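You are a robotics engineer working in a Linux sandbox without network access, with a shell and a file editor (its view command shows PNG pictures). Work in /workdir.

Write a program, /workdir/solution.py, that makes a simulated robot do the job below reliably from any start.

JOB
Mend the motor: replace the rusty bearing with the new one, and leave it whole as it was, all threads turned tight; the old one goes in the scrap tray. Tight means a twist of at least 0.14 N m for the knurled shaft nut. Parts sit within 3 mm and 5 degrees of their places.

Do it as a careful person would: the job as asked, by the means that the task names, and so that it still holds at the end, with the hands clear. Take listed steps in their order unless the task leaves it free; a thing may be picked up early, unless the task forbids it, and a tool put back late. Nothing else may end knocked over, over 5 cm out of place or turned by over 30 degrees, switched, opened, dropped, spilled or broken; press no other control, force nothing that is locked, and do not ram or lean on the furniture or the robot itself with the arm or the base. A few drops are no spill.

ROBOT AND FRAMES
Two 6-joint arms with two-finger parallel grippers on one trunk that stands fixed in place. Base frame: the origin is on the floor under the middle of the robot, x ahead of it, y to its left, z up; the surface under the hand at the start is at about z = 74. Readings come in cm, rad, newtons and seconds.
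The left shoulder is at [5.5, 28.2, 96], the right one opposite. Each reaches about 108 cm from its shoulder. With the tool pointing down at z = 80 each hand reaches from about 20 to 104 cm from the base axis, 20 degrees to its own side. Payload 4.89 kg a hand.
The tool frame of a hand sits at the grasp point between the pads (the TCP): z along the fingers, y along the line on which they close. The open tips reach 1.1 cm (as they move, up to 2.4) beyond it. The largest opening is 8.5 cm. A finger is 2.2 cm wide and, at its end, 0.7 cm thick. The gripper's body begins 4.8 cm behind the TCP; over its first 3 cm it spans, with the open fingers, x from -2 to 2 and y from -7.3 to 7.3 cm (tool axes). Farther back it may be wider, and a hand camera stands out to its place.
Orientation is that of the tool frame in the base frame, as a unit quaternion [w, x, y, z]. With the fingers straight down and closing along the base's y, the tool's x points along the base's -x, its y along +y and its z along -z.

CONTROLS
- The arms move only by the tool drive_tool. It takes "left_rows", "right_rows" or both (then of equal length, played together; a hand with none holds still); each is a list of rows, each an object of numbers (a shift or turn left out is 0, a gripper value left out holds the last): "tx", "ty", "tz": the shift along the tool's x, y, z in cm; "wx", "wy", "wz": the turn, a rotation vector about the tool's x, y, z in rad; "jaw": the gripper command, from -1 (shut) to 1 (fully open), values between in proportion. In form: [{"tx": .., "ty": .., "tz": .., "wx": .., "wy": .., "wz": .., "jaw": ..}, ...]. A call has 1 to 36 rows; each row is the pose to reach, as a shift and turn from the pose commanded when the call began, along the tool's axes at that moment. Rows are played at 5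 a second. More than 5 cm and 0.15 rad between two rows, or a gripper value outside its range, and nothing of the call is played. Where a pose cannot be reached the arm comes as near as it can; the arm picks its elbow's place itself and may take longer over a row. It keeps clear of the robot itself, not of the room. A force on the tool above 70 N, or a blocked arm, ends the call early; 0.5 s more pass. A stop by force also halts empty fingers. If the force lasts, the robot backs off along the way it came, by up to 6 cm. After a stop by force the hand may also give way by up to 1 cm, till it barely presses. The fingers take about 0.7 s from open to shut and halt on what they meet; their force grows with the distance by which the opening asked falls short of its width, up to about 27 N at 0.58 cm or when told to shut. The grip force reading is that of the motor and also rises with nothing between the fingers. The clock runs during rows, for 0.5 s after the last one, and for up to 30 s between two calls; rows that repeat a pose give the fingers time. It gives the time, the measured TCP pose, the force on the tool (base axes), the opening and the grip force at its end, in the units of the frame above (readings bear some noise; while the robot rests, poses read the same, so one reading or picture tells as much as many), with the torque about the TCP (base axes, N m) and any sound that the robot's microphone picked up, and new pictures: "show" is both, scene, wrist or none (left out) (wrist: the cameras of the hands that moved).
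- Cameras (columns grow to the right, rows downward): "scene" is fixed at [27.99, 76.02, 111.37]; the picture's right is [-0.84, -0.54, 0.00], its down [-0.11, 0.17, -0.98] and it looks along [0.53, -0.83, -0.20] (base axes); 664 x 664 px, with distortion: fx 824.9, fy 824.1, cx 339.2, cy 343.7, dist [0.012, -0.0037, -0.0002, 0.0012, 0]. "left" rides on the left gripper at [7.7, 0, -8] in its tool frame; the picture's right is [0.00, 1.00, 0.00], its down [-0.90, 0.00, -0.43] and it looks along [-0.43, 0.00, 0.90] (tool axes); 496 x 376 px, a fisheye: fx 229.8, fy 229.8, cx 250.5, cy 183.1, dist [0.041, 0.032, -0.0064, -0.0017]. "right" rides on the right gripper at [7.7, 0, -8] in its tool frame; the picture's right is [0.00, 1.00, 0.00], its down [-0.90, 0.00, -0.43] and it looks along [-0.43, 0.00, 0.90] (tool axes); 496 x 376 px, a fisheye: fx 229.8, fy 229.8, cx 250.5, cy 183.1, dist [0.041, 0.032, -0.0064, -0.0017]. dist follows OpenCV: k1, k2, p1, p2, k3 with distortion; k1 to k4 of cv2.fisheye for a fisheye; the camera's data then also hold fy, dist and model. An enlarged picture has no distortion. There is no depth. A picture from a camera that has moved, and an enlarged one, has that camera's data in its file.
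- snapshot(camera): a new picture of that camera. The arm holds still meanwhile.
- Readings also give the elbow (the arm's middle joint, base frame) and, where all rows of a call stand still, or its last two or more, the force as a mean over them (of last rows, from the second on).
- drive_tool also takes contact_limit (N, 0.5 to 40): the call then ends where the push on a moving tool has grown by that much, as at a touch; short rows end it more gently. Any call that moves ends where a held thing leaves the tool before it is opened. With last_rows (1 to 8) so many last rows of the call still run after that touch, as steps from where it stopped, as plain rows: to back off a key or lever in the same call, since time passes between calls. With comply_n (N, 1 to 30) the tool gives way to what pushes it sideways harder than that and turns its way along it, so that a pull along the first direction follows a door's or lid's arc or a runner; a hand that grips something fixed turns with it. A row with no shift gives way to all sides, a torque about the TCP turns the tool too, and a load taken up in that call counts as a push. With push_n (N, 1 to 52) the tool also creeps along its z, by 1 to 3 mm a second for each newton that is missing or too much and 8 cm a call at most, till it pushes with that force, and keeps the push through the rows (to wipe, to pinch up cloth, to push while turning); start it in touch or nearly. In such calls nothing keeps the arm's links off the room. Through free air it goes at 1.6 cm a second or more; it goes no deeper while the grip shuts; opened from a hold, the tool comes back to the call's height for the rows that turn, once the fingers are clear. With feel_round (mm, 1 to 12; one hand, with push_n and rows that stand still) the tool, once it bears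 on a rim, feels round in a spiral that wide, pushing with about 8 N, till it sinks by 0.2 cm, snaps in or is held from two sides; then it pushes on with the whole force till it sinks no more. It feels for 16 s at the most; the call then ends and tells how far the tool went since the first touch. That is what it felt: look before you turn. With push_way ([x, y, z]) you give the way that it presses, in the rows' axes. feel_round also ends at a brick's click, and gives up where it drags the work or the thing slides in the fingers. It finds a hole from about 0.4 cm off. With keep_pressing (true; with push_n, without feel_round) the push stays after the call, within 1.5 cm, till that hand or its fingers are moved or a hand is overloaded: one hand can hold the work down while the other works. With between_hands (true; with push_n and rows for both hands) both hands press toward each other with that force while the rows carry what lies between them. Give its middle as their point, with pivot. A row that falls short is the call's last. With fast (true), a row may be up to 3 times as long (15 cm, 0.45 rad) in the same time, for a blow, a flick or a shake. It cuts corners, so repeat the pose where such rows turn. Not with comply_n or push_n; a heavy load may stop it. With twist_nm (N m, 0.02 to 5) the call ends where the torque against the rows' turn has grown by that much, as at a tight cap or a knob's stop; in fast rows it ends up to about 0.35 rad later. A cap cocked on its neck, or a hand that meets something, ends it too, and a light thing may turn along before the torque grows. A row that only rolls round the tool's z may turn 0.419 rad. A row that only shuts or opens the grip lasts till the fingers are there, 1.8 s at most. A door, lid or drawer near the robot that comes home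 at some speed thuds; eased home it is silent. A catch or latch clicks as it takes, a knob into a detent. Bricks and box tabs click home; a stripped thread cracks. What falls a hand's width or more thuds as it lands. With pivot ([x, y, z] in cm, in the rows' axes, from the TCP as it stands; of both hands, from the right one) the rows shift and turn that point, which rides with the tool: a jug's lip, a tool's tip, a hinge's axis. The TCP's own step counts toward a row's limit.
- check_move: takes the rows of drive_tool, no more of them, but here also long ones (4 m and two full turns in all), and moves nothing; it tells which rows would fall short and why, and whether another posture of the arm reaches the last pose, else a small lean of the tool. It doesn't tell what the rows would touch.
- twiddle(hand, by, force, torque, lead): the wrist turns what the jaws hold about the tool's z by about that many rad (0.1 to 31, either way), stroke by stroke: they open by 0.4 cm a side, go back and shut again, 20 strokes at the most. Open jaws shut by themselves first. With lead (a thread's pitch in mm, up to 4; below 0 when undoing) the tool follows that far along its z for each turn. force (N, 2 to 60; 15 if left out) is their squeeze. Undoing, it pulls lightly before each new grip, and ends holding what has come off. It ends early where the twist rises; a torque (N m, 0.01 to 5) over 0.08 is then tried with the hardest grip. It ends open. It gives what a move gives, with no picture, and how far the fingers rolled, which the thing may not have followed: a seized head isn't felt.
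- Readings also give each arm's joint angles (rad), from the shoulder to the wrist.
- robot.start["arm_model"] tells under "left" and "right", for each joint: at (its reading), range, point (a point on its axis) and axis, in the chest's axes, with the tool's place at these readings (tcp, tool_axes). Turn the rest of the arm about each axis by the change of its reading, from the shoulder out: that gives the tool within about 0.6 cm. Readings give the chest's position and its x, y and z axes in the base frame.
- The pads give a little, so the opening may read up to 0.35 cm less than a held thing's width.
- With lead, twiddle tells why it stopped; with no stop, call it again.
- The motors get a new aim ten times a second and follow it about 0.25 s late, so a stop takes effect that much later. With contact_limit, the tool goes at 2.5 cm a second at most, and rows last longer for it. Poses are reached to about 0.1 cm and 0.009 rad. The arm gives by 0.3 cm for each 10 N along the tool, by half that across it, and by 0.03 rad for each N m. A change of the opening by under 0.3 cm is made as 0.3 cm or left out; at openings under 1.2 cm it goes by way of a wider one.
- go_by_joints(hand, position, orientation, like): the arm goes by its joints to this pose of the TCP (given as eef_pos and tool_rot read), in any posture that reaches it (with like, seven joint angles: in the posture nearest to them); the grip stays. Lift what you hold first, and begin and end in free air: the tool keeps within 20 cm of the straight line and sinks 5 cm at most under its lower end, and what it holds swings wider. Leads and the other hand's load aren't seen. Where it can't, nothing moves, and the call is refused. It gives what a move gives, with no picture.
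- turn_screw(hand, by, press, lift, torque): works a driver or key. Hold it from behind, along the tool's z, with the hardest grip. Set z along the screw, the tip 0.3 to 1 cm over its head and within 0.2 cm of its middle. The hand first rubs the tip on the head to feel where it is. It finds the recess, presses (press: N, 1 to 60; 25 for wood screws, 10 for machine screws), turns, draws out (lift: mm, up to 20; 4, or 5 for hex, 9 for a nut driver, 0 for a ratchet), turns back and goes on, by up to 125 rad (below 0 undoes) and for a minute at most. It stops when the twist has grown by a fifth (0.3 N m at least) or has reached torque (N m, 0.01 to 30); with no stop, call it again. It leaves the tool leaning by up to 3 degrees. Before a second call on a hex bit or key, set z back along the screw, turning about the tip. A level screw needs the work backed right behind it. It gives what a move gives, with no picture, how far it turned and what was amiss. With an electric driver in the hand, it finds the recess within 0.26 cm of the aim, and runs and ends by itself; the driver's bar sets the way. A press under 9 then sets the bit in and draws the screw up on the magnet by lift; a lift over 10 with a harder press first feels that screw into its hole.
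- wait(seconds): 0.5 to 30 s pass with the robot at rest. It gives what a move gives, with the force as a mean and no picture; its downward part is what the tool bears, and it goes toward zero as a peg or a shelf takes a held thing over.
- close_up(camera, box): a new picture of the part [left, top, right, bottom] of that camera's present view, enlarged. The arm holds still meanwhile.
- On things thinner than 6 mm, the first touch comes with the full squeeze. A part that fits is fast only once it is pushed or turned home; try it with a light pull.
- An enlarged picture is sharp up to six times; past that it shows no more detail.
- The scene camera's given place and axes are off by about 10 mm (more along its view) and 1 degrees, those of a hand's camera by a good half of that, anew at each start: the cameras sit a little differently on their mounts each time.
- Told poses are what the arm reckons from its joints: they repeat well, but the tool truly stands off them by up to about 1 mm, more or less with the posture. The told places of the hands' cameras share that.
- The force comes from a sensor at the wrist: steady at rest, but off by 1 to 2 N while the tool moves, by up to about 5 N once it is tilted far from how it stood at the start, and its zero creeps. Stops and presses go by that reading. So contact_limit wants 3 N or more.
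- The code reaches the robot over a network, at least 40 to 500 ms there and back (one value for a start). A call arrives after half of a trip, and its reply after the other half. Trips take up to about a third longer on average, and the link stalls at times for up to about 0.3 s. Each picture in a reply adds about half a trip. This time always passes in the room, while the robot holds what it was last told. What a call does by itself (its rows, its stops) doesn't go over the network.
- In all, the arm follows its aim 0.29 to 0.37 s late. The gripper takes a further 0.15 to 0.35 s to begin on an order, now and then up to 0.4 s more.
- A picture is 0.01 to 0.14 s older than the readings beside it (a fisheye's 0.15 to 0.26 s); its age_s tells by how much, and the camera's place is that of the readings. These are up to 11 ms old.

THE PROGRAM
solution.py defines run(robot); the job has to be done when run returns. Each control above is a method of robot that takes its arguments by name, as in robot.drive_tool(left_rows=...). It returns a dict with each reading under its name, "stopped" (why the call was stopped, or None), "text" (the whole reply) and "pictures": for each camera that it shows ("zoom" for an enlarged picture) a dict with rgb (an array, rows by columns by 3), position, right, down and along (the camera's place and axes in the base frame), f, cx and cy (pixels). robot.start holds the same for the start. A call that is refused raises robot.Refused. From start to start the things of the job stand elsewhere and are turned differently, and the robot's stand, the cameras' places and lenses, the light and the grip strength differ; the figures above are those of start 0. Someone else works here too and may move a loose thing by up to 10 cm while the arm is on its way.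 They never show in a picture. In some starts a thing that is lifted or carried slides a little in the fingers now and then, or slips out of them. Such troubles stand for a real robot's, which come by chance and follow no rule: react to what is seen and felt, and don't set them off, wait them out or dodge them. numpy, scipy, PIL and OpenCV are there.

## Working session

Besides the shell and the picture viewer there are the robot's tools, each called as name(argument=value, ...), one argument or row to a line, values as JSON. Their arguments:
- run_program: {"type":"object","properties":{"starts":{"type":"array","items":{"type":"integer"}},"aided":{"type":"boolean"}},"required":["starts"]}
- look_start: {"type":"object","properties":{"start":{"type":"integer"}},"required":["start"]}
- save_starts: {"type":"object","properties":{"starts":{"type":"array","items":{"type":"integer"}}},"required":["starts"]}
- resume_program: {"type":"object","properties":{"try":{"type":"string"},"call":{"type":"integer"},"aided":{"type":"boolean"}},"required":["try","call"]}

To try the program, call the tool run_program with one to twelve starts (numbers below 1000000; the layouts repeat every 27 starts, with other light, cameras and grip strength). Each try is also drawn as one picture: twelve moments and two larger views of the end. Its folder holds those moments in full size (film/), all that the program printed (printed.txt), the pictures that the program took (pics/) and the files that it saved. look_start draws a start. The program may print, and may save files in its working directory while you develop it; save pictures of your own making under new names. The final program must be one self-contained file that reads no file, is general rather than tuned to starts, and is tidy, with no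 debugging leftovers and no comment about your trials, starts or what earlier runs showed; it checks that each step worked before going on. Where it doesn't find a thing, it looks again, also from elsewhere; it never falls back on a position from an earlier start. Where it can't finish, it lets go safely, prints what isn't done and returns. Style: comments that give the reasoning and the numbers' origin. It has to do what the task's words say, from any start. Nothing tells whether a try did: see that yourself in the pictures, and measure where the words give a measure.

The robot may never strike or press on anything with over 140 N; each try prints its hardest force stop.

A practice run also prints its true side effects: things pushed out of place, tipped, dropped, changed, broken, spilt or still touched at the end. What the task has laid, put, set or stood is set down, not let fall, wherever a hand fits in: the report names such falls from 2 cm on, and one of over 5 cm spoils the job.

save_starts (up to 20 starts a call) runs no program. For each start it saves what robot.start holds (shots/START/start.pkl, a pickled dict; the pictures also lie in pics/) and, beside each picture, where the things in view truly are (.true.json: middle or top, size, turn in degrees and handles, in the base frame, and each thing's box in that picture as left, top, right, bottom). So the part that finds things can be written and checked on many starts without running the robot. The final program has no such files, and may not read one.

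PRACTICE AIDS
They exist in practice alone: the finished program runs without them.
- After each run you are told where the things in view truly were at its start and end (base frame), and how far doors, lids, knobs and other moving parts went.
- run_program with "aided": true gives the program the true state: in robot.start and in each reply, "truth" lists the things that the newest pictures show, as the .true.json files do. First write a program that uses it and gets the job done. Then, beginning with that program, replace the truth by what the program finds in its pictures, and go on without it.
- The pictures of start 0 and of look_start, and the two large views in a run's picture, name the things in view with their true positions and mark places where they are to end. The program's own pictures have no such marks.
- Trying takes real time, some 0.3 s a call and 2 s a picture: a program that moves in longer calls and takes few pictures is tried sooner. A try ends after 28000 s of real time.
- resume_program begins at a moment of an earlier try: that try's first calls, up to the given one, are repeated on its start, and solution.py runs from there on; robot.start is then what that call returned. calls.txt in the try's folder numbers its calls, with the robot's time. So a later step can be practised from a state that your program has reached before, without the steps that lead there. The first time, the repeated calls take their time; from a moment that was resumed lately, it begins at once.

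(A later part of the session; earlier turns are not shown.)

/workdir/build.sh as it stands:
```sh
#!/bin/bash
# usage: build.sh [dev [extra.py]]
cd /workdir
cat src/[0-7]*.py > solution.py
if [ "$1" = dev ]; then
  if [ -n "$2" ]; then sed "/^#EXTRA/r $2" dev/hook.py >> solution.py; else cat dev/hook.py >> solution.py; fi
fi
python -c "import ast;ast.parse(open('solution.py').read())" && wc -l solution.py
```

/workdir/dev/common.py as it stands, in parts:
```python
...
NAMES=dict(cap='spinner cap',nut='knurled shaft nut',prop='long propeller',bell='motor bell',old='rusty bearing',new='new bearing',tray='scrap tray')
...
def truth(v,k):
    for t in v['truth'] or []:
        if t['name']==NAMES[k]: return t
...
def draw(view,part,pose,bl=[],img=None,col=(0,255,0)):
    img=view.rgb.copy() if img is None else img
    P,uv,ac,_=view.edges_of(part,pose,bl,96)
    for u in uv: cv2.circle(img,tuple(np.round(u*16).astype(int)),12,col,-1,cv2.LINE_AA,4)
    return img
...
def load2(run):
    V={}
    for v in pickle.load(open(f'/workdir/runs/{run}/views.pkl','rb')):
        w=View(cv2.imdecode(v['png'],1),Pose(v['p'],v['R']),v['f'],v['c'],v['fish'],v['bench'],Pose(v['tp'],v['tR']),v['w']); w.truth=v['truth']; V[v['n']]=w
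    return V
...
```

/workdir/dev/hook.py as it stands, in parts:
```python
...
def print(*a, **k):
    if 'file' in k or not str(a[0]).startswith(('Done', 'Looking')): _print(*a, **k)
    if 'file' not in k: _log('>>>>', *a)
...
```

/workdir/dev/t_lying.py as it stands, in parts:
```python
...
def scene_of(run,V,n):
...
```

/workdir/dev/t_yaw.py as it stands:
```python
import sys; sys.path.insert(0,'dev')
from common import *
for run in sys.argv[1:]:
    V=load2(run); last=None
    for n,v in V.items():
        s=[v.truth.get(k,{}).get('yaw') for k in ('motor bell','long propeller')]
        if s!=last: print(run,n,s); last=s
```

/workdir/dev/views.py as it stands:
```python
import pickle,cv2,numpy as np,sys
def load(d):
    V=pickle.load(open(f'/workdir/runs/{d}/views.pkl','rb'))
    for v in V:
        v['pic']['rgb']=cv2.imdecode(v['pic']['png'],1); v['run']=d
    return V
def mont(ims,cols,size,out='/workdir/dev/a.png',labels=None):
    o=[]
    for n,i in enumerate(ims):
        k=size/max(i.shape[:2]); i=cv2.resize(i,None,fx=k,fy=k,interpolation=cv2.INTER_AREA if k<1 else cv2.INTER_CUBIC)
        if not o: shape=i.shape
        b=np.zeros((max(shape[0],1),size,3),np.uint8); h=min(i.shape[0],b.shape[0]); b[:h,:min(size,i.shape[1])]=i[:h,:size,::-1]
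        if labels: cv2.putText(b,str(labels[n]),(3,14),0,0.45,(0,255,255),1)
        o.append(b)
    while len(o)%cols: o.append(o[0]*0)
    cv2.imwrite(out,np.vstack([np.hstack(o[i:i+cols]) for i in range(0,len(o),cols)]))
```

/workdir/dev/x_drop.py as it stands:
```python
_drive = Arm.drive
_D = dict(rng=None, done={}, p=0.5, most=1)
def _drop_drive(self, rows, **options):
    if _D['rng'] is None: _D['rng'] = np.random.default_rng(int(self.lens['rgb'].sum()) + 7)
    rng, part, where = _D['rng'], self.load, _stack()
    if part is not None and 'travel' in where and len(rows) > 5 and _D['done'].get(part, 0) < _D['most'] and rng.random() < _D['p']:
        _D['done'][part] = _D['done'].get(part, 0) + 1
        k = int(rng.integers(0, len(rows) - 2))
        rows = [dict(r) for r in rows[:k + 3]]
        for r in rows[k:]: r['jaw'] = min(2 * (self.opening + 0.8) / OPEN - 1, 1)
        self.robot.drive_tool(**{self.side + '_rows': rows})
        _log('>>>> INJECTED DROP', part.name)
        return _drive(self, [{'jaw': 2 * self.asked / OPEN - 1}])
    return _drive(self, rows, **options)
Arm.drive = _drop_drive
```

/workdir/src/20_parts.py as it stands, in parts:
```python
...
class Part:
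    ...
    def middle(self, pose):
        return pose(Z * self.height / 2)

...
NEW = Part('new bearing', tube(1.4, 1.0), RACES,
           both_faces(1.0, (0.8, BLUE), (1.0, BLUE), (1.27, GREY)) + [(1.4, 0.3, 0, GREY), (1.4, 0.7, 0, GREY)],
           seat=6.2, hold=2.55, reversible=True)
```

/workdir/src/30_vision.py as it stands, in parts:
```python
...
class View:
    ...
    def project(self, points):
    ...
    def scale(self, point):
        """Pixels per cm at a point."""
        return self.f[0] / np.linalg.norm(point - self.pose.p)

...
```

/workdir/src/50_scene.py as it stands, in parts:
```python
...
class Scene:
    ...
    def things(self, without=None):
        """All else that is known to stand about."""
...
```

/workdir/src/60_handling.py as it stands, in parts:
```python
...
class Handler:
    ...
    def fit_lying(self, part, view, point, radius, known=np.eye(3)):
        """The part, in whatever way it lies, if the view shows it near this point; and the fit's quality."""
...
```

```bash
cd /workdir; cat > dev/t_seat.py <<'E'
import sys,re,glob,numpy as np
seat={'spinner cap':10.5+1.15,'shaft nut':9.7,'propeller':8.4,'motor bell':6.0,'rusty bearing':6.7,'new bearing':6.7}
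R={}; tops=[]
for d in sorted(sum([glob.glob(f'/workdir/runs/{a}*') for a in sys.argv[1:]],[])):
    top=None
    for l in open(d+'/log.txt'):
        if '# feel_bench' in l: top=float(l.split()[-1]); tops.append(top)
        m=re.match(r'\s+# inspect [\d.]+s (.*) mid \[(.*?)\] lean (\d+) yaw ([-\d.]+) ERR \[(.*?)\] ttilt (\S+) tyaw (\S+)',l)
        if m:
            z=float(m[2].split()[2]); e=float(m[5].split()[2])
            if abs(z-e-74-seat[m[1]])<0.12: 
                per={'propeller':180,'motor bell':45}.get(m[1]); dy=0 if not per else (float(m[4])-float(m[7])+per/2)%per-per/2
                R.setdefault(m[1],[]).append((z-top-seat[m[1]],dy))
np.set_printoptions(precision=2,suppress=True)
for k,v in R.items(): print(k,len(v),np.percentile(np.array(v)[:,0],[0,5,50,95,100]),np.percentile(np.array(v)[:,1],[0,50,100]))
print(np.percentile(tops,[0,5,50,95,100]))
E
python dev/t_seat.py 016 017 018 019 020 021; grep -E "feel_bench" runs/021_start151/log.txt | cut -c1-200; grep -E " f\[.*(1[0-9]|20)\..*\] t" runs/021_start{151,155,148}/log.txt | grep -E "f\[[^]]*[0-9]{2}\." | cut -c1-200
```

```text
spinner cap 82 [-0.08 -0.06 -0.01  0.04  0.06] [0. 0. 0.]
shaft nut 85 [-0.01  0.01  0.05  0.11  0.14] [0. 0. 0.]
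propeller 125 [-0.14 -0.09 -0.01  0.05  0.11] [-0.6 -0.1  0.5]
motor bell 80 [-0.08 -0.06 -0.01  0.03  0.04] [-0.5  0.1  0.6]
rusty bearing 41 [-0.11 -0.09 -0.    0.05  0.07] [0. 0. 0.]
new bearing 35 [-0.07 -0.06 -0.02  0.03  0.04] [0. 0. 0.]
[73.84 73.93 73.98 74.03 74.08]
8 [18] l get_bearings/feel_bench/grip  n1  p[ 81.     8.49 104.09] a[ 0. -0.  0.] f[ 0.  1. -1.] t-0.01 w2.55 g0.0 
9 [22] l get_bearings/feel_bench/travel  n17  p[82.62 40.51 91.94] a[-0. -0.  0.] f[ 0. -1. -0.] t0.01 w2.55 g0.0 
10 [25] l get_bearings/feel_bench/travel  n6  p[82.49 40.47 81.04] a[-0.01  0.   -0.01] f[ 0.  0. -0.] t0.01 w2.55 g0.0 
11 [27] l get_bearings/feel_bench/lower  n3 {'contact_limit': 5} p[82.47 40.46 76.89] a[-0.01  0.   -0.01] f[-1.  1. -0.] t0.0 w2.55 g0.0 
12 [30] l get_bearings/feel_bench/lower  n14 {'contact_limit': 3} p[82.52 40.5  76.25] a[-0.01  0.   -0.01] f[0. 1. 1.] t0.01 w2.55 g0.0 stopped in row 9 (left hand): the force on the tool changed by 
13 [31] l get_bearings/feel_bench/shift  n2  p[82.5  40.51 76.73] a[-0.01  0.   -0.01] f[-0.  0. -1.] t-0.02 w2.55 g0.1 
14 [34] l get_bearings/feel_bench/lower  n14 {'contact_limit': 3} p[82.5  40.48 76.24] a[-0.01  0.   -0.01] f[0. 0. 0.] t0.0 w2.55 g0.1 stopped in row 9 (left hand): the force on the tool changed by a
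15 [35] l get_bearings/feel_bench/shift  n2  p[82.52 40.49 76.76] a[-0.01  0.   -0.01] f[-0.  0. -1.] t-0.02 w2.55 g0.1 
16 [38] l get_bearings/feel_bench/shift  n7  p[82.51 40.57 91.75] a[-0.01  0.   -0.01] f[ 0.  0. -2.] t0.0 w2.55 g0.1 
   # feel_bench 0.2s 73.84088963991755
runs/021_start151/log.txt:220 [515] l put_on/mount/press_home  n4 {'push_n': 8, 'feel_round': 4} p[85.63 22.49 86.18] a[ 0.    0.03 -0.  ] f[-20.   6.  11.] t0.0 w2.75 g27.5 
runs/021_start155/log.txt:249 [561] l put_on/mount/press_home  n4 {'push_n': 8, 'feel_round': 4} p[85.47  2.49 86.32] a[0.01 0.   0.  ] f[-17.   8.  10.] t0.02 w2.75 g27.2 
runs/021_start148/log.txt:256 [556] l put_on/mount/press_home  n4 {'push_n': 8, 'feel_round': 4} p[85.6   7.52 86.5 ] a[ 0.01  0.02 -0.02] f[-14.   3.   8.] t-0.03 w2.75 g38.5 
```

```bash
cd /workdir; cat > dev/t_p3.py <<'E'
import sys; sys.path.insert(0,'dev')
from common import *
ims=[];lab=[]
for d in sorted(glob.glob('runs/01[6-9]*')+glob.glob('runs/02*')):
    run=d.split('/')[-1]; V=load2(run); got=set()
    for n,v in V.items():
        for k in ('new','prop','old'):
            t=v.truth.get(NAMES[k])
            if t and v.fisheye is None and t['centre'][2]>70 and np.abs(v.project(np.array(t['centre']))-248).max()<60 and v.scale(np.array(t['centre']))>(40 if k!='prop' else 15):
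                flip=t['tilt']>165
                if (k,flip) not in got and (flip or (run in('021_start144','019_start139') and t['tilt']<5 and t['centre'][2]<76)):
                    got.add((k,flip)); ims.append(v.rgb); lab.append(f"{run[:3]}_{run[-3:]} {n} {k} {t['tilt']}")
print(lab); mont(ims[:18],6,250,labels=lab)
E
python dev/t_p3.py
```

```text
['016_112 164 old 180', '017_112 164 old 180', '017_112 198 new 180', '018_116 211 old 180', '018_117 219 prop 180', '018_121 174 prop 176', '019_139 133 prop 0', '019_139 164 old 0', '019_139 166 new 0', '021_144 134 prop 0', '021_144 167 new 0']
```

View /workdir/dev/a.png

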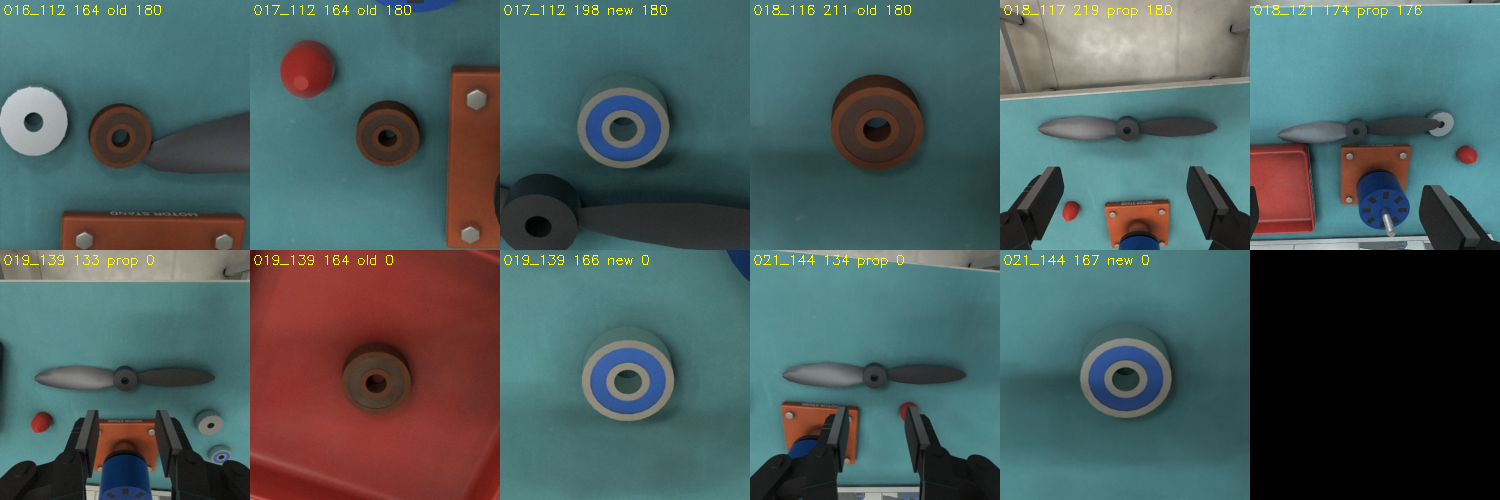

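```bash
cd /workdir; python -c "
import numpy as np
print(np.unravel_index(np.argsort(np.zeros((3,0)),axis=None),(3,0)), np.zeros((0,3))[[]].shape)"; sed -i 's/p=0.5, most=1/p=0.35, most=1/' dev/x_drop.py; ./build.sh dev dev/x_drop.py
```

```text
(array([], dtype=int64), array([], dtype=int64)) (0, 3)
1844 solution.py
```

run_program(
  starts=[156,157,158,159,160,161,162,163,164,165],
  aided=true,
)

```text
start 156: the program ran to its end; ended at 787 s after 401 calls; force stops 0; side effects: none; picture: runs/022_start156/film.png
truly, at the start (base frame, cm): new bearing middle [70.1, 7.9, 74.5], turned -167.0 degrees; motor bell middle [80.5, 7.5, 80.0], turned -90.0 degrees; long propeller middle [80.5, 7.5, 82.4], turned -90.0 degrees; knurled shaft nut middle [80.5, 7.5, 83.7], turned -90.0 degrees; spinner cap middle [80.5, 7.5, 85.6], turned -90.0 degrees; mend scrap top [80.2, -11.8, 74.4], turned 154.0 degrees
truly, at the end (base frame, cm): motor bell middle [80.5, 7.5, 80.0], turned -48.0 degrees; long propeller middle [80.4, 7.5, 82.4], turned -90.0 degrees; knurled shaft nut middle [80.5, 7.5, 83.7], turned -114.0 degrees; spinner cap middle [80.5, 7.5, 85.6], turned -74.0 degrees; rusty bearing middle [78.5, -11.5, 74.9], turned -112.0 degrees; mend scrap top [80.2, -11.8, 74.4], turned 154.0 degrees; round cell middle [64.5, -46.5, 78.1], turned 90.0 degrees; round cell middle [64.5, -51.5, 78.1], turned 90.0 degrees; round cell middle [69.5, -46.5, 78.1], turned 90.0 degrees; round cell middle [64.5, -56.5, 78.1], turned 90.0 degrees; round cell middle [69.5, -51.5, 78.1], turned 90.0 degrees; round cell middle [69.5, -56.5, 78.1], turned 90.0 degrees; round cell middle [64.5, -61.5, 78.1], turned 90.0 degrees; cell holder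 middle [67.0, -54.0, 75.1], turned -90.0 degrees; round cell middle [69.5, -61.5, 78.1], turned 90.0 degrees; red tape gun middle [59.9, 67.2, 76.9], turned 5.0 degrees
Trying again: the propeller slipped out of the fingers.
Trying again: the motor bell slipped out of the fingers.
Trying again: the motor bell slipped out of the fingers.
Trying again: the spinner cap slipped out of the fingers.
calls 401 clock 787.4 real 1008

start 157: the program ran to its end; ended at 754 s after 378 calls; force stops 0; side effects: none; picture: runs/022_start157/film.png
truly, at the start (base frame, cm): new bearing middle [76.8, 6.5, 74.5], turned -135.0 degrees; motor bell middle [90.5, 17.5, 80.0], turned -90.0 degrees; long propeller middle [90.5, 17.5, 82.4], turned -90.0 degrees; knurled shaft nut middle [90.5, 17.5, 83.7], turned -90.0 degrees; spinner cap middle [90.5, 17.5, 85.6], turned -90.0 degrees; mend scrap top [78.1, -6.9, 74.4], turned 83.0 degrees
truly, at the end (base frame, cm): motor bell middle [90.5, 17.5, 80.0], turned -90.0 degrees; long propeller middle [90.5, 17.5, 82.4], turned -90.0 degrees; knurled shaft nut middle [90.5, 17.5, 83.7], turned -114.0 degrees; spinner cap middle [90.5, 17.5, 85.6], turned -78.0 degrees; rusty bearing middle [78.9, -5.9, 74.9], turned 119.0 degrees; mend scrap top [78.1, -6.9, 74.4], turned 83.0 degrees; round cell middle [74.5, -41.5, 78.1], turned 90.0 degrees; round cell middle [74.5, -46.5, 78.1], turned 90.0 degrees; round cell middle [74.5, -36.5, 78.1], turned 90.0 degrees; round cell middle [74.5, -51.5, 78.1], turned 90.0 degrees; round cell middle [79.5, -41.5, 78.1], turned 90.0 degrees; round cell middle [79.5, -46.5, 78.1], turned 90.0 degrees; round cell middle [79.5, -36.5, 78.1], turned 90.0 degrees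; cell holder middle [77.0, -44.0, 75.1], turned -90.0 degrees; round cell middle [79.5, -51.5, 78.1], turned 90.0 degrees
Trying again: the propeller slipped out of the fingers.
Trying again: the rusty bearing slipped out of the fingers.
Trying again: the new bearing slipped out of the fingers.
Trying again: the spinner cap slipped out of the fingers.
calls 378 clock 754.0 real 926

start 158: the program ran to its end; ended at 868 s after 440 calls; force stops 0; side effects: none; picture: runs/022_start158/film.png
truly, at the start (base frame, cm): new bearing middle [83.7, 12.9, 74.5], turned -38.0 degrees; motor bell middle [85.5, 22.5, 80.0], turned -90.0 degrees; long propeller middle [85.5, 22.5, 82.4], turned -90.0 degrees; knurled shaft nut middle [85.5, 22.5, 83.7], turned -90.0 degrees; spinner cap middle [85.5, 22.5, 85.6], turned -90.0 degrees; mend scrap top [75.3, -0.5, 74.4], turned 53.0 degrees; round cell middle [69.5, -31.5, 78.1], turned 90.0 degrees; round cell middle [74.5, -31.5, 78.1], turned 90.0 degrees; round cell middle [69.5, -36.5, 78.1], turned 90.0 degrees; round cell middle [74.5, -36.5, 78.1], turned 90.0 degrees; scrap tray middle [75.3, -0.5, 75.4], turned 53.0 degrees; round cell middle [69.5, -41.5, 78.1], turned 90.0 degrees; cell holder middle [72.0, -39.0, 75.1], turned -90.0 degrees; round cell middle [74.5, -41.5, 78.1], turned 90.0 degrees; round cell middle [69.5, -46.5, 78.1], turned 90.0 degrees; round cell middle [74.5, -46.5, 78.1], turned 90.0 degrees
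truly, at the end (base frame, cm): new bearing middle [85.5, 22.5, 80.7], turned -14.0 degrees; motor bell middle [85.5, 22.5, 80.0], turned -45.0 degrees; long propeller middle [85.4, 22.5, 82.4], turned -90.0 degrees; knurled shaft nut middle [85.5, 22.5, 83.7], turned -113.0 degrees; spinner cap middle [85.5, 22.5, 85.6], turned -90.0 degrees; rusty bearing middle [75.4, -0.9, 74.9], turned -82.0 degrees; mend scrap top [75.3, -0.5, 74.4], turned 53.0 degrees; round cell middle [69.5, -41.5, 78.1], turned 90.0 degrees; round cell middle [69.5, -46.5, 78.1], turned 90.0 degrees; round cell middle [69.5, -36.5, 78.1], turned 90.0 degrees; round cell middle [69.5, -31.5, 78.1], turned 90.0 degrees; round cell middle [74.5, -41.5, 78.1], turned 90.0 degrees; round cell middle [74.5, -46.5, 78.1], turned 90.0 degrees; round cell middle [74.5, -36.5, 78.1], turned 90.0 degrees; cell holder middle [72.0, -39.0, 75.1], turned -90.0 degrees; round cell middle [74.5, -31.5, 78.1], turned 90.0 degrees
Trying again: the rusty bearing slipped out of the fingers.
Trying again: the new bearing slipped out of the fingers.
Trying again: the motor bell slipped out of the fingers.
calls 440 clock 868.0 real 1121

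start 159: the program ran to its end; ended at 1010 s after 421 calls; force stops 0; side effects: none; picture: runs/022_start159/film.png
truly, at the start (base frame, cm): new bearing middle [85.7, -2.8, 74.5], turned -35.0 degrees; motor bell middle [80.5, 12.5, 80.0], turned -90.0 degrees; long propeller middle [80.5, 12.5, 82.4], turned -90.0 degrees; knurled shaft nut middle [80.5, 12.5, 83.7], turned -90.0 degrees; spinner cap middle [80.5, 12.5, 85.6], turned -90.0 degrees; mend scrap top [73.5, -9.8, 74.4], turned -114.0 degrees; round cell middle [64.5, -41.5, 78.1], turned 90.0 degrees; round cell middle [69.5, -41.5, 78.1], turned 90.0 degrees; round cell middle [64.5, -46.5, 78.1], turned 90.0 degrees; scrap tray middle [73.5, -9.8, 75.4], turned -114.0 degrees; round cell middle [69.5, -46.5, 78.1], turned 90.0 degrees; round cell middle [64.5, -51.5, 78.1], turned 90.0 degrees
truly, at the end (base frame, cm): motor bell middle [80.5, 12.5, 80.0], turned -90.0 degrees; long propeller middle [80.5, 12.6, 82.4], turned -90.0 degrees; knurled shaft nut middle [80.5, 12.5, 83.7], turned -100.0 degrees; spinner cap middle [80.5, 12.5, 85.6], turned -143.0 degrees; rusty bearing middle [73.6, -10.0, 74.9], turned -90.0 degrees; mend scrap top [73.5, -9.8, 74.4], turned -114.0 degrees; round cell middle [64.5, -41.5, 78.1], turned 90.0 degrees; round cell middle [64.5, -46.5, 78.1], turned 90.0 degrees; round cell middle [64.5, -51.5, 78.1], turned 90.0 degrees; round cell middle [69.5, -41.5, 78.1], turned 90.0 degrees; round cell middle [69.5, -46.5, 78.1], turned 90.0 degrees; round cell middle [64.5, -56.5, 78.1], turned 90.0 degrees; cell holder middle [67.0, -49.0, 75.1], turned -90.0 degrees; round cell middle [69.5, -56.5, 78.1], turned 90.0 degrees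; red tape gun middle [59.9, 72.2, 76.9], turned 5.0 degrees; link frame middle [80.5, -49.0, 74.8], turned -90.0 degrees
Trying again: the shaft nut slipped out of the fingers.
Trying again: the propeller slipped out of the fingers.
Trying again: the new bearing slipped out of the fingers.
Trying again: the spinner cap slipped out of the fingers.
calls 421 clock 1010.0 real 1234

start 160: the program ran to its end; ended at 877 s after 399 calls; force stops 0; side effects: none; picture: runs/022_start160/film.png
truly, at the start (base frame, cm): new bearing middle [73.8, 6.0, 74.5], turned 41.0 degrees; motor bell middle [80.5, 17.5, 80.0], turned -90.0 degrees; long propeller middle [80.5, 17.5, 82.4], turned -90.0 degrees; knurled shaft nut middle [80.5, 17.5, 83.7], turned -90.0 degrees; spinner cap middle [80.5, 17.5, 85.6], turned -90.0 degrees; mend scrap top [80.5, -12.5, 74.4], turned -90.0 degrees; round cell middle [64.5, -36.5, 78.1], turned 90.0 degrees; round cell middle [69.5, -36.5, 78.1], turned 90.0 degrees; scrap tray middle [80.5, -12.5, 75.4], turned -90.0 degrees; round cell middle [64.5, -41.5, 78.1], turned 90.0 degrees; round cell middle [69.5, -41.5, 78.1], turned 90.0 degrees
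truly, at the end (base frame, cm): motor bell middle [80.5, 17.5, 80.0], turned -90.0 degrees; long propeller middle [80.5, 17.5, 82.4], turned -90.0 degrees; knurled shaft nut middle [80.5, 17.5, 83.7], turned 177.0 degrees; spinner cap middle [80.5, 17.5, 85.6], turned 28.0 degrees; rusty bearing middle [81.2, -12.5, 74.9], turned -90.0 degrees; mend scrap top [80.5, -12.5, 74.4], turned -90.0 degrees; round cell middle [64.5, -41.5, 78.1], turned 90.0 degrees; round cell middle [64.5, -46.5, 78.1], turned 90.0 degrees; round cell middle [64.5, -36.5, 78.1], turned 90.0 degrees; round cell middle [64.5, -51.5, 78.1], turned 90.0 degrees; round cell middle [69.5, -41.5, 78.1], turned 90.0 degrees; round cell middle [69.5, -46.5, 78.1], turned 90.0 degrees; round cell middle [69.5, -36.5, 78.1], turned 90.0 degrees; cell holder middle [67.0, -44.0, 75.1], turned -90.0 degrees; round cell middle [69.5, -51.5, 78.1], turned 90.0 degrees; link frame middle [80.5, -44.0, 74.8], turned -90.0 degrees
Trying again: the propeller slipped out of the fingers.
Trying again: the new bearing slipped out of the fingers.
Trying again: the shaft nut slipped out of the fingers.
calls 399 clock 877.0 real 1118

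start 161: the program ran to its end; ended at 703 s after 350 calls; force stops 0; side effects: none; picture: runs/022_start161/film.png
truly, at the start (base frame, cm): new bearing middle [63.0, -3.3, 74.5], turned 103.0 degrees; motor bell middle [75.5, 2.5, 80.0], turned -90.0 degrees; long propeller middle [75.5, 2.5, 82.4], turned -90.0 degrees; knurled shaft nut middle [75.5, 2.5, 83.7], turned -90.0 degrees; spinner cap middle [75.5, 2.5, 85.6], turned -90.0 degrees; mend scrap top [75.5, -27.5, 74.4], turned -90.0 degrees; motor leaflet middle [89.4, 8.9, 88.2], turned -86.0 degrees
truly, at the end (base frame, cm): new bearing middle [75.5, 2.5, 80.7], turned 110.0 degrees; motor bell middle [75.5, 2.5, 80.0], turned -91.0 degrees; long propeller middle [75.5, 2.5, 82.4], turned -90.0 degrees; knurled shaft nut middle [75.5, 2.5, 83.7], turned -125.0 degrees; spinner cap middle [75.5, 2.5, 85.6], turned -91.0 degrees; rusty bearing middle [75.4, -26.4, 74.9], turned -118.0 degrees; mend scrap top [75.5, -27.5, 74.4], turned -90.0 degrees; round cell middle [59.5, -51.5, 78.1], turned 90.0 degrees; round cell middle [64.5, -51.5, 78.1], turned 90.0 degrees; round cell middle [59.5, -56.5, 78.1], turned 90.0 degrees; round cell middle [64.5, -56.5, 78.1], turned 90.0 degrees; round cell middle [59.5, -61.5, 78.1], turned 90.0 degrees; red tape gun middle [54.9, 62.2, 76.9], turned 5.0 degrees; round cell middle [64.5, -61.5, 78.1], turned 90.0 degrees; cell holder middle [62.0, -59.0, 75.1], turned -90.0 degrees; round cell middle [59.5, -66.5, 78.1], turned 90.0 degrees
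Trying again: the propeller slipped out of the fingers.
Trying again: the motor bell slipped out of the fingers.
Trying again: the new bearing slipped out of the fingers.
calls 350 clock 702.5 real 905

start 162: the program ran to its end; ended at 749 s after 389 calls; force stops 0; side effects: none; picture: runs/022_start162/film.png
truly, at the start (base frame, cm): new bearing middle [73.2, 7.2, 74.5], turned -152.0 degrees; motor bell middle [75.5, 17.5, 80.0], turned -90.0 degrees; long propeller middle [75.5, 17.5, 82.4], turned -90.0 degrees; knurled shaft nut middle [75.5, 17.5, 83.7], turned -90.0 degrees; spinner cap middle [75.5, 17.5, 85.6], turned -90.0 degrees; mend scrap top [75.5, -12.5, 74.4], turned -90.0 degrees; round cell middle [59.5, -36.5, 78.1], turned 90.0 degrees; round cell middle [64.5, -36.5, 78.1], turned 90.0 degrees; scrap tray middle [75.5, -12.5, 75.4], turned -90.0 degrees
truly, at the end (base frame, cm): new bearing middle [75.5, 17.5, 80.7], turned -143.0 degrees; motor bell middle [75.5, 17.4, 80.0], turned 89.0 degrees; long propeller middle [75.4, 17.5, 82.4], turned -90.0 degrees; knurled shaft nut middle [75.5, 17.5, 83.7], turned -113.0 degrees; spinner cap middle [75.5, 17.5, 85.6], turned -74.0 degrees; rusty bearing middle [75.5, -11.4, 74.9], turned -90.0 degrees; mend scrap top [75.5, -12.5, 74.4], turned -90.0 degrees; round cell middle [59.5, -41.5, 78.1], turned 90.0 degrees; round cell middle [59.5, -46.5, 78.1], turned 90.0 degrees; round cell middle [59.5, -36.5, 78.1], turned 90.0 degrees; round cell middle [59.5, -51.5, 78.1], turned 90.0 degrees; round cell middle [64.5, -41.5, 78.1], turned 90.0 degrees; round cell middle [64.5, -46.5, 78.1], turned 90.0 degrees; round cell middle [64.5, -36.5, 78.1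], turned 90.0 degrees; round cell middle [64.5, -51.5, 78.1], turned 90.0 degrees; cell holder middle [62.0, -44.0, 75.1], turned -90.0 degrees
Trying again: the propeller slipped out of the fingers.
Trying again: the propeller slipped out of the fingers.
Trying again: the motor bell slipped out of the fingers.
Trying again: the new bearing slipped out of the fingers.
calls 389 clock 749.3 real 956

start 163: the program ran to its end; ended at 672 s after 359 calls; force stops 0; side effects: none; picture: runs/022_start163/film.png
truly, at the start (base frame, cm): new bearing middle [70.3, -1.6, 74.5], turned -51.0 degrees; motor bell middle [80.5, 2.5, 80.0], turned -90.0 degrees; long propeller middle [80.5, 2.5, 82.4], turned -90.0 degrees; knurled shaft nut middle [80.5, 2.5, 83.7], turned -90.0 degrees; spinner cap middle [80.5, 2.5, 85.6], turned -90.0 degrees; mend scrap top [80.5, -27.5, 74.4], turned -90.0 degrees; round cell middle [64.5, -51.5, 78.1], turned 90.0 degrees; round cell middle [69.5, -51.5, 78.1], turned 90.0 degrees
truly, at the end (base frame, cm): motor bell middle [80.5, 2.5, 80.0], turned -90.0 degrees; long propeller middle [80.5, 2.5, 82.4], turned -90.0 degrees; knurled shaft nut middle [80.5, 2.5, 83.7], turned -114.0 degrees; spinner cap middle [80.5, 2.5, 85.6], turned -90.0 degrees; rusty bearing middle [80.8, -25.8, 74.9], turned -119.0 degrees; mend scrap top [80.5, -27.5, 74.4], turned -90.0 degrees; round cell middle [64.5, -51.5, 78.1], turned 90.0 degrees; round cell middle [64.5, -56.5, 78.1], turned 90.0 degrees; round cell middle [69.5, -51.5, 78.1], turned 90.0 degrees; round cell middle [64.5, -61.5, 78.1], turned 90.0 degrees; round cell middle [69.5, -56.5, 78.1], turned 90.0 degrees; red tape gun middle [59.8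, 62.2, 76.9], turned 5.0 degrees; cell holder middle [67.0, -59.0, 75.1], turned -90.0 degrees; round cell middle [69.5, -61.5, 78.1], turned 90.0 degrees; round cell middle [64.5, -66.5, 78.1], turned 90.0 degrees; round cell middle [69.5, -66.5, 78.1], turned 90.0 degrees
Trying again: the shaft nut slipped out of the fingers.
Trying again: the propeller slipped out of the fingers.
Trying again: the new bearing slipped out of the fingers.
Trying again: the shaft nut slipped out of the fingers.
calls 359 clock 672.0 real 854

start 164: the program ran to its end; ended at 688 s after 359 calls; force stops 0; side effects: none; picture: runs/022_start164/film.png
truly, at the start (base frame, cm): new bearing middle [69.8, -4.8, 74.5], turned 16.0 degrees; motor bell middle [80.5, 17.5, 80.0], turned -90.0 degrees; long propeller middle [80.5, 17.5, 82.4], turned -90.0 degrees; knurled shaft nut middle [80.5, 17.5, 83.7], turned -90.0 degrees; spinner cap middle [80.5, 17.5, 85.6], turned -90.0 degrees; mend scrap top [82.8, -1.5, 74.4], turned -19.0 degrees; round cell middle [64.5, -36.5, 78.1], turned 90.0 degrees; round cell middle [69.5, -36.5, 78.1], turned 90.0 degrees; round cell middle [64.5, -41.5, 78.1], turned 90.0 degrees; scrap tray middle [82.8, -1.5, 75.4], turned -19.0 degrees; round cell middle [69.5, -41.5, 78.1], turned 90.0 degrees
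truly, at the end (base frame, cm): new bearing middle [80.5, 17.5, 80.7], turned -54.0 degrees; motor bell middle [80.5, 17.5, 80.0], turned -90.0 degrees; long propeller middle [80.5, 17.5, 82.4], turned -89.0 degrees; knurled shaft nut middle [80.5, 17.5, 83.7], turned -114.0 degrees; spinner cap middle [80.5, 17.5, 85.6], turned -104.0 degrees; rusty bearing middle [82.6, -1.9, 74.9], turned 74.0 degrees; mend scrap top [82.8, -1.5, 74.4], turned -19.0 degrees; round cell middle [64.5, -41.5, 78.1], turned 90.0 degrees; round cell middle [64.5, -46.5, 78.1], turned 90.0 degrees; round cell middle [64.5, -36.5, 78.1], turned 90.0 degrees; round cell middle [64.5, -51.5, 78.1], turned 90.0 degrees; round cell middle [69.5, -41.5, 78.1], turned 90.0 degrees; round cell middle [69.5, -46.5, 78.1], turned 90.0 degrees; round cell middle [69.5, -36.5, 78.1], turned 90.0 degrees; cell holder middle [67.0, -44.0, 75.1], turned -90.0 degrees; round cell middle [69.5, -51.5, 78.1], turned 90.0 degrees
Trying again: the rusty bearing slipped out of the fingers.
Trying again: the new bearing slipped out of the fingers.
Trying again: the motor bell slipped out of the fingers.
calls 359 clock 687.5 real 884

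start 165: the program ran to its end; ended at 708 s after 346 calls; force stops 0; side effects: none; picture: runs/022_start165/film.png
truly, at the start (base frame, cm): new bearing middle [77.0, 9.3, 74.5], turned 160.0 degrees; motor bell middle [85.5, 22.5, 80.0], turned -90.0 degrees; long propeller middle [85.5, 22.5, 82.4], turned -90.0 degrees; knurled shaft nut middle [85.5, 22.5, 83.7], turned -90.0 degrees; spinner cap middle [85.5, 22.5, 85.6], turned -90.0 degrees; mend scrap top [85.5, -7.5, 74.4], turned -90.0 degrees; round cell middle [69.5, -31.5, 78.1], turned 90.0 degrees
truly, at the end (base frame, cm): new bearing middle [85.5, 22.5, 80.7], turned 158.0 degrees; motor bell middle [85.5, 22.5, 80.0], turned -91.0 degrees; long propeller middle [85.5, 22.5, 82.4], turned -90.0 degrees; knurled shaft nut middle [85.5, 22.5, 83.7], turned -114.0 degrees; spinner cap middle [85.5, 22.5, 85.6], turned -90.0 degrees; rusty bearing middle [85.4, -7.0, 74.9], turned -90.0 degrees; mend scrap top [85.5, -7.5, 74.4], turned -90.0 degrees; round cell middle [69.5, -41.5, 78.1], turned 90.0 degrees; round cell middle [69.5, -46.5, 78.1], turned 90.0 degrees; round cell middle [69.5, -36.5, 78.1], turned 90.0 degrees; round cell middle [69.5, -31.5, 78.1], turned 90.0 degrees; round cell middle [74.5, -41.5, 78.1], turned 90.0 degrees; round cell middle [74.5, -46.5, 78.1], turned 90.0 degrees; round cell middle [74.5, -36.5, 78.1], turned 90.0 degrees; cell holder middle [72.0, -39.0, 75.1], turned -90.0 degrees; round cell middle [74.5, -31.5, 78.1], turned 90.0 degrees
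Trying again: the spinner cap slipped out of the fingers.
Trying again: the propeller slipped out of the fingers.
calls 346 clock 708.2 real 927
```

```bash
cd /workdir; python dev/summ.py 022 | cut -c1-175 | grep -v "INJECTED\|slipped\|Looking\|held thing"; python dev/t_yaw.py 022_start156
```

```text
022_start156 cali: q0.90 e[0.03 0.   0.04] insp: q0.49 e[0.11 0.06 0.11] chec: q0.72 e[0.1  0.05 0.05] cpu5.1 f5 tw[0.43] ['73.99'] snap
     # inspect 1.3s propeller None true [80.4, 7.5, 82.4] tilt 0
022_start157 cali: q0.85 e[0.07 0.03 0.09] insp: q0.02 e[0.14 0.09 0.13] chec: q0.75 e[0.12 0.12 0.17] cpu2.9 f8 tw[0.3] ['74.03'] snap
     127 [246] l park/set_down/travel  n10  p[80.03 18.99 81.16] a[-1.5 -0.   0. ] f[-0. -0.  1.] t0.0 w3.36 g0.2  HEARD: thud
     160 [310] l scrap/set_down/travel  n4  p[87.83 11.87 89.9 ] a[ 0.01  0.01 -0.  ] f[0. 1. 0.] t0.0 w3.68 g0.1  HEARD: thud
     # inspect 0.5s spinner cap None true [75.2, 15.4, 75.0] tilt 104
022_start158 cali: q0.90 e[0.03 0.02 0.03] insp: q0.07 e[0.07 0.09 0.1 ] chec: q0.72 e[0.06 0.09 0.15] cpu4.7 f9 tw[0.41] ['73.97'] snap
     # inspect 4.7s new bearing None true [83.7, 12.9, 74.5] tilt 0
     # inspect 0.7s new bearing None true [85.7, 22.4, 85.5] tilt 28
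     255 [489] l put_on/mount/travel  n15  p[85.55 22.54 92.05] a[-0.01  0.    0.  ] f[-1.  0.  0.] t0.0 w6.32 g0.2  HEARD: thud
     # inspect 0.8s motor bell None true [91.2, 27.8, 76.5] tilt 164
022_start159 cali: q0.85 e[0.04 0.03 0.03] insp: q0.68 e[0.07 0.08 0.17] chec: q0.72 e[0.11 0.08 0.17] cpu3.0 f5 tw[0.46] ['73.97'] snap
     116 [273] l park/set_down/travel  n8  p[76.44 21.9  85.47] a[-0. -0.  0.] f[-0.  0.  0.] t0.01 w3.61 g0.1  HEARD: thud
     147 [341] l park/set_down/travel  n10  p[71.48 18.5  81.6 ] a[-1.57 -0.   -0.  ] f[0. 0. 0.] t-0.01 w3.48 g0.2  HEARD: thud
     381 [911] l put_on/mount/travel  n9  p[78.15  7.37 91.17] a[-0.    0.    0.01] f[-1.  1.  0.] t-0.02 w2.99 g0.1  HEARD: thud
022_start160 cali: q0.90 e[0.02 0.05 0.04] insp: q0.03 e[0.11 0.12 0.11] chec: q0.64 e[0.07 0.11 0.21] cpu1.9 f5 tw[0.4] ['73.98'] snap
     129 [273] l park/set_down/travel  n9  p[69.99 19.02 83.03] a[-1.5  0.  -0. ] f[0. 0. 0.] t0.04 w3.38 g0.0  HEARD: thud
     251 [548] l put_on/mount/travel  n9  p[78.99 25.04 89.  ] a[-0.13 -0.   -0.  ] f[ 0.  1. -0.] t0.02 w3.6 g0.1  HEARD: thud
     # inspect 1.7s spinner cap None true [80.8, 28.1, 75.1] tilt 0
022_start161 cali: q0.84 e[0.06 0.02 0.11] insp: q0.69 e[0.13 0.06 0.12] chec: q0.71 e[0.12 0.06 0.09] cpu5.2 f4 tw[0.48] ['74.05'] snap
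     127 [245] l park/set_down/travel  n9  p[66.87  6.3  83.76] a[-1.31 -0.    0.  ] f[-1. -1. -0.] t0.0 w3.39 g0.0  HEARD: thud
022_start162 cali: q0.82 e[0.06 0.03 0.01] insp: q0.58 e[0.13 0.08 0.15] chec: q0.71 e[0.1  0.09 0.12] cpu5.0 f5 tw[0.36] ['73.95'] snap
022_start163 cali: q0.90 e[0.05 0.06 0.02] insp: q0.67 e[0.12 0.11 0.11] chec: q0.74 e[0.04 0.08 0.17] cpu5.1 f5 tw[0.36] ['73.92'] snap
     111 [204] l park/set_down/travel  n9  p[76.25 12.39 83.42] a[-0.   -0.01  0.  ] f[-1. -0.  0.] t0.02 w3.6 g0.0  HEARD: thud
022_start164 cali: q0.90 e[0.04 0.02 0.06] insp: q0.62 e[0.09 0.07 0.06] chec: q0.71 e[0.1  0.07 0.08] cpu4.7 f4 tw[0.29] ['74.00'] snap
     187 [357] l put_on/mount/travel  n15  p[77.86 11.91 89.96] a[-0.   -0.01  0.01] f[-0.  0.  0.] t-0.02 w3.51 g0.0  HEARD: thud
     217 [414] l put_on/mount/travel  n11  p[79.88 25.43 92.14] a[-0.01  0.    0.  ] f[ 0.  0. -1.] t-0.04 w6.33 g0.1  HEARD: thud
022_start165 cali: q0.90 e[0.02 0.   0.07] insp: q0.67 e[0.1  0.05 0.11] chec: q0.73 e[0.11 0.05 0.06] cpu1.7 f4 tw[0.33] ['74.01'] snap
022_start156 3 [-90.0, -90.0]
022_start156 133 [-90.0, -136.0]
022_start156 151 [-95.0, -136.0]
022_start156 169 [-60.0, -136.0]
022_start156 184 [-18.0, -136.0]
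022_start156 199 [-42.0, -136.0]
022_start156 205 [-43.0, -136.0]
022_start156 244 [-45.0, -136.0]
022_start156 251 [-48.0, -136.0]
022_start156 259 [-48.0, -90.0]
```

```bash
cd /workdir; awk '/^243 /,/^252 /' runs/022_start156/log.txt | cut -c1-190; echo; grep -m1 -B30 "Done: find" runs/022_start158/log.txt | grep -E "suspects|fit new|close_up" | cut -c1-170; grep -B10 -A3 "inspect 4.7s new bearing None" runs/022_start158/log.txt | cut -c1-170
```

```text
243 [490] l put_on/mount/travel  n17  p[80.49  7.46 92.07] a[-0.04 -0.   -0.  ] f[-0.  0. -0.] t-0.01 w5.36 g30.7 
244 l mount/check_load/close_up close_up 
      fit motor bell n4 q0.83 [80.55  7.5  90.61] lean 1
   # check_load 0.4s True held [-0.06  0.03  3.26] mid [80.55  7.5  90.61] lean 1 yaw -135.2 ERR [ 0.05 -0.    0.01] ttilt 0 tyaw -45.0
245 [492] l put_on/mount  n2  p[80.49  7.46 92.02] a[-0.04  0.01  0.  ] f[ 0.  1. -1.] t0.0 w5.36 g31.0 
246 [495] l put_on/mount  n4 {'contact_limit': 4} p[80.48  7.52 85.99] a[-0.04  0.    0.01] f[-0.  0. -0.] t0.02 w5.36 g30.8 
247 [503] l put_on/mount/press_home  n4 {'push_n': 8, 'feel_round': 4} p[80.63  7.5  81.44] a[-0.05  0.    0.  ] f[-1.  0.  0.] t0.02 w5.32 g29.8 stopped in row 4 (left hand): it sank and be
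248 [505] l press_home/release/grip  n1  p[80.63  7.5  81.44] a[-0.05  0.    0.  ] f[-0.  0. -0.] t0.02 w6.56 g0.0 
249 [507] l inspect/look_at/travel  n5  p[80.5   7.46 88.27] a[-0. -0.  0.] f[-0.  1.  0.] t0.01 w6.56 g0.1 
250 [508] l inspect/look_at/grip  n1  p[80.51  7.46 88.26] a[-0. -0.  0.] f[0. 1. 1.] t0.0 w6.95 g0.1 
251 l inspect/look_at/close_up close_up 
      fit motor bell n4 q0.85 [80.56  7.49 80.01] lean 0
   # inspect 0.8s motor bell mid [80.56  7.49 80.01] lean 0 yaw -137.6 ERR [ 0.06 -0.01  0.01] ttilt 0 tyaw -48.0
>>>> Done: put on the motor bell
252 [512] l inspect/look_at/travel  n11  p[70.04 20.66 84.24] a[-0.81  0.    0.  ] f[0. 0. 0.] t0.01 w6.95 g0.0 

26 l get_bearings/calibrate/close_up close_up 
29 l get_bearings/calibrate/close_up close_up 
31 l get_bearings/calibrate/close_up close_up 
34 l get_bearings/close_up close_up 
35 l get_bearings/close_up close_up 
   # suspects 0.0s [[97.0, 39.5, 75.2], [83.5, 13.5, 75.2], [97.0, 22.5, 75.2], [97.0, 28.5, 75.2], [97.0, 2.0, 75.2], [97.0, 31.5, 75.2], [97.0, 18.0, 75.2], [97.0, 9.5,
38 l get_bearings/sightings/close_up close_up 
      fit new bearing n1 q0.09 [96.66 39.82 75.47] lean 2
      fit new bearing n71 q0.71 [97.57 40.74 75.48] lean 88
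181 [346] l inspect/look_at/travel  n2  p[95.17 40.68 82.53] a[ 0.   -0.01  0.  ] f[-0.  0.  0.] t0.0 w8.53 g0.1 
182 l inspect/look_at/close_up close_up 
      fit new bearing n1 q0.60 [98.13 40.72 74.56] lean 89
      fit new bearing n71 q0.60 [98.01 40.71 74.76] lean 89
      fit new bearing n71 q0.60 [97.19 40.72 76.16] lean 91
183 [352] l inspect/look_at/travel  n12  p[96.79 42.89 82.09] a[-1. -0.  0.] f[-1. -0.  0.] t0.01 w8.53 g0.1 
184 l inspect/look_at/close_up close_up 
      fit new bearing n1 q0.20 [97.93 40.93 74.73] lean 90
      fit new bearing n71 q0.30 [97.94 40.4  74.99] lean 86
      fit new bearing n71 q0.37 [96.21 41.74 77.94] lean 76
   # inspect 4.7s new bearing None true [83.7, 12.9, 74.5] tilt 0
>>>> Looking for the new bearing.
185 [357] l search/overview/travel  n11  p[94.49 41.12 92.93] a[ 0.   -0.   -0.01] f[-1. -1.  0.] t0.0 w8.53 g0.0 
186 l search/overview/snapshot snapshot 
```

```bash
cd /workdir; grep -E "find_leaflet" runs/022_start158/log.txt | cut -c1-200; cat > dev/t_p.py <<'E'
import sys; sys.path.insert(0,'dev')
from common import *
from t_lying import scene_of
run='022_start158'; V=load2(run)
ims=[]
for n,pt in ((38,[97,39.5,75.2]),(182,[97.57,40.74,75.48]),(184,[98.13,40.72,74.56])):
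    h=Handler.__new__(Handler); h.scene=scene_of(run,V,n); h.scene.where.pop(NEW,None)
    p,q=h.fit_lying(NEW,V[n],np.array(pt),2.5); print(n,q,p and (NEW.middle(p),np.degrees(p.lean)))
    ims.append(draw(V[n],NEW,p,h.scene.things(NEW)) if p else V[n].rgb)
mont(ims+[V[37].rgb],4,400)
E
python dev/t_p.py
```

```text
   # find_leaflet 0.0s (array([97. , 19.5,  0. ]), 0) true [([104.4, 20.2, 88.2], -90.0)]
   # find_leaflet 0.0s (array([96.91, 19.29,  0.  ]), -1) true [([104.4, 20.2, 88.2], -90.0)]
38 0.52 None
182 0.584570520694672 (array([97.8 , 40.72, 75.12]), np.float64(89.413010298146))
184 0.52 None
```

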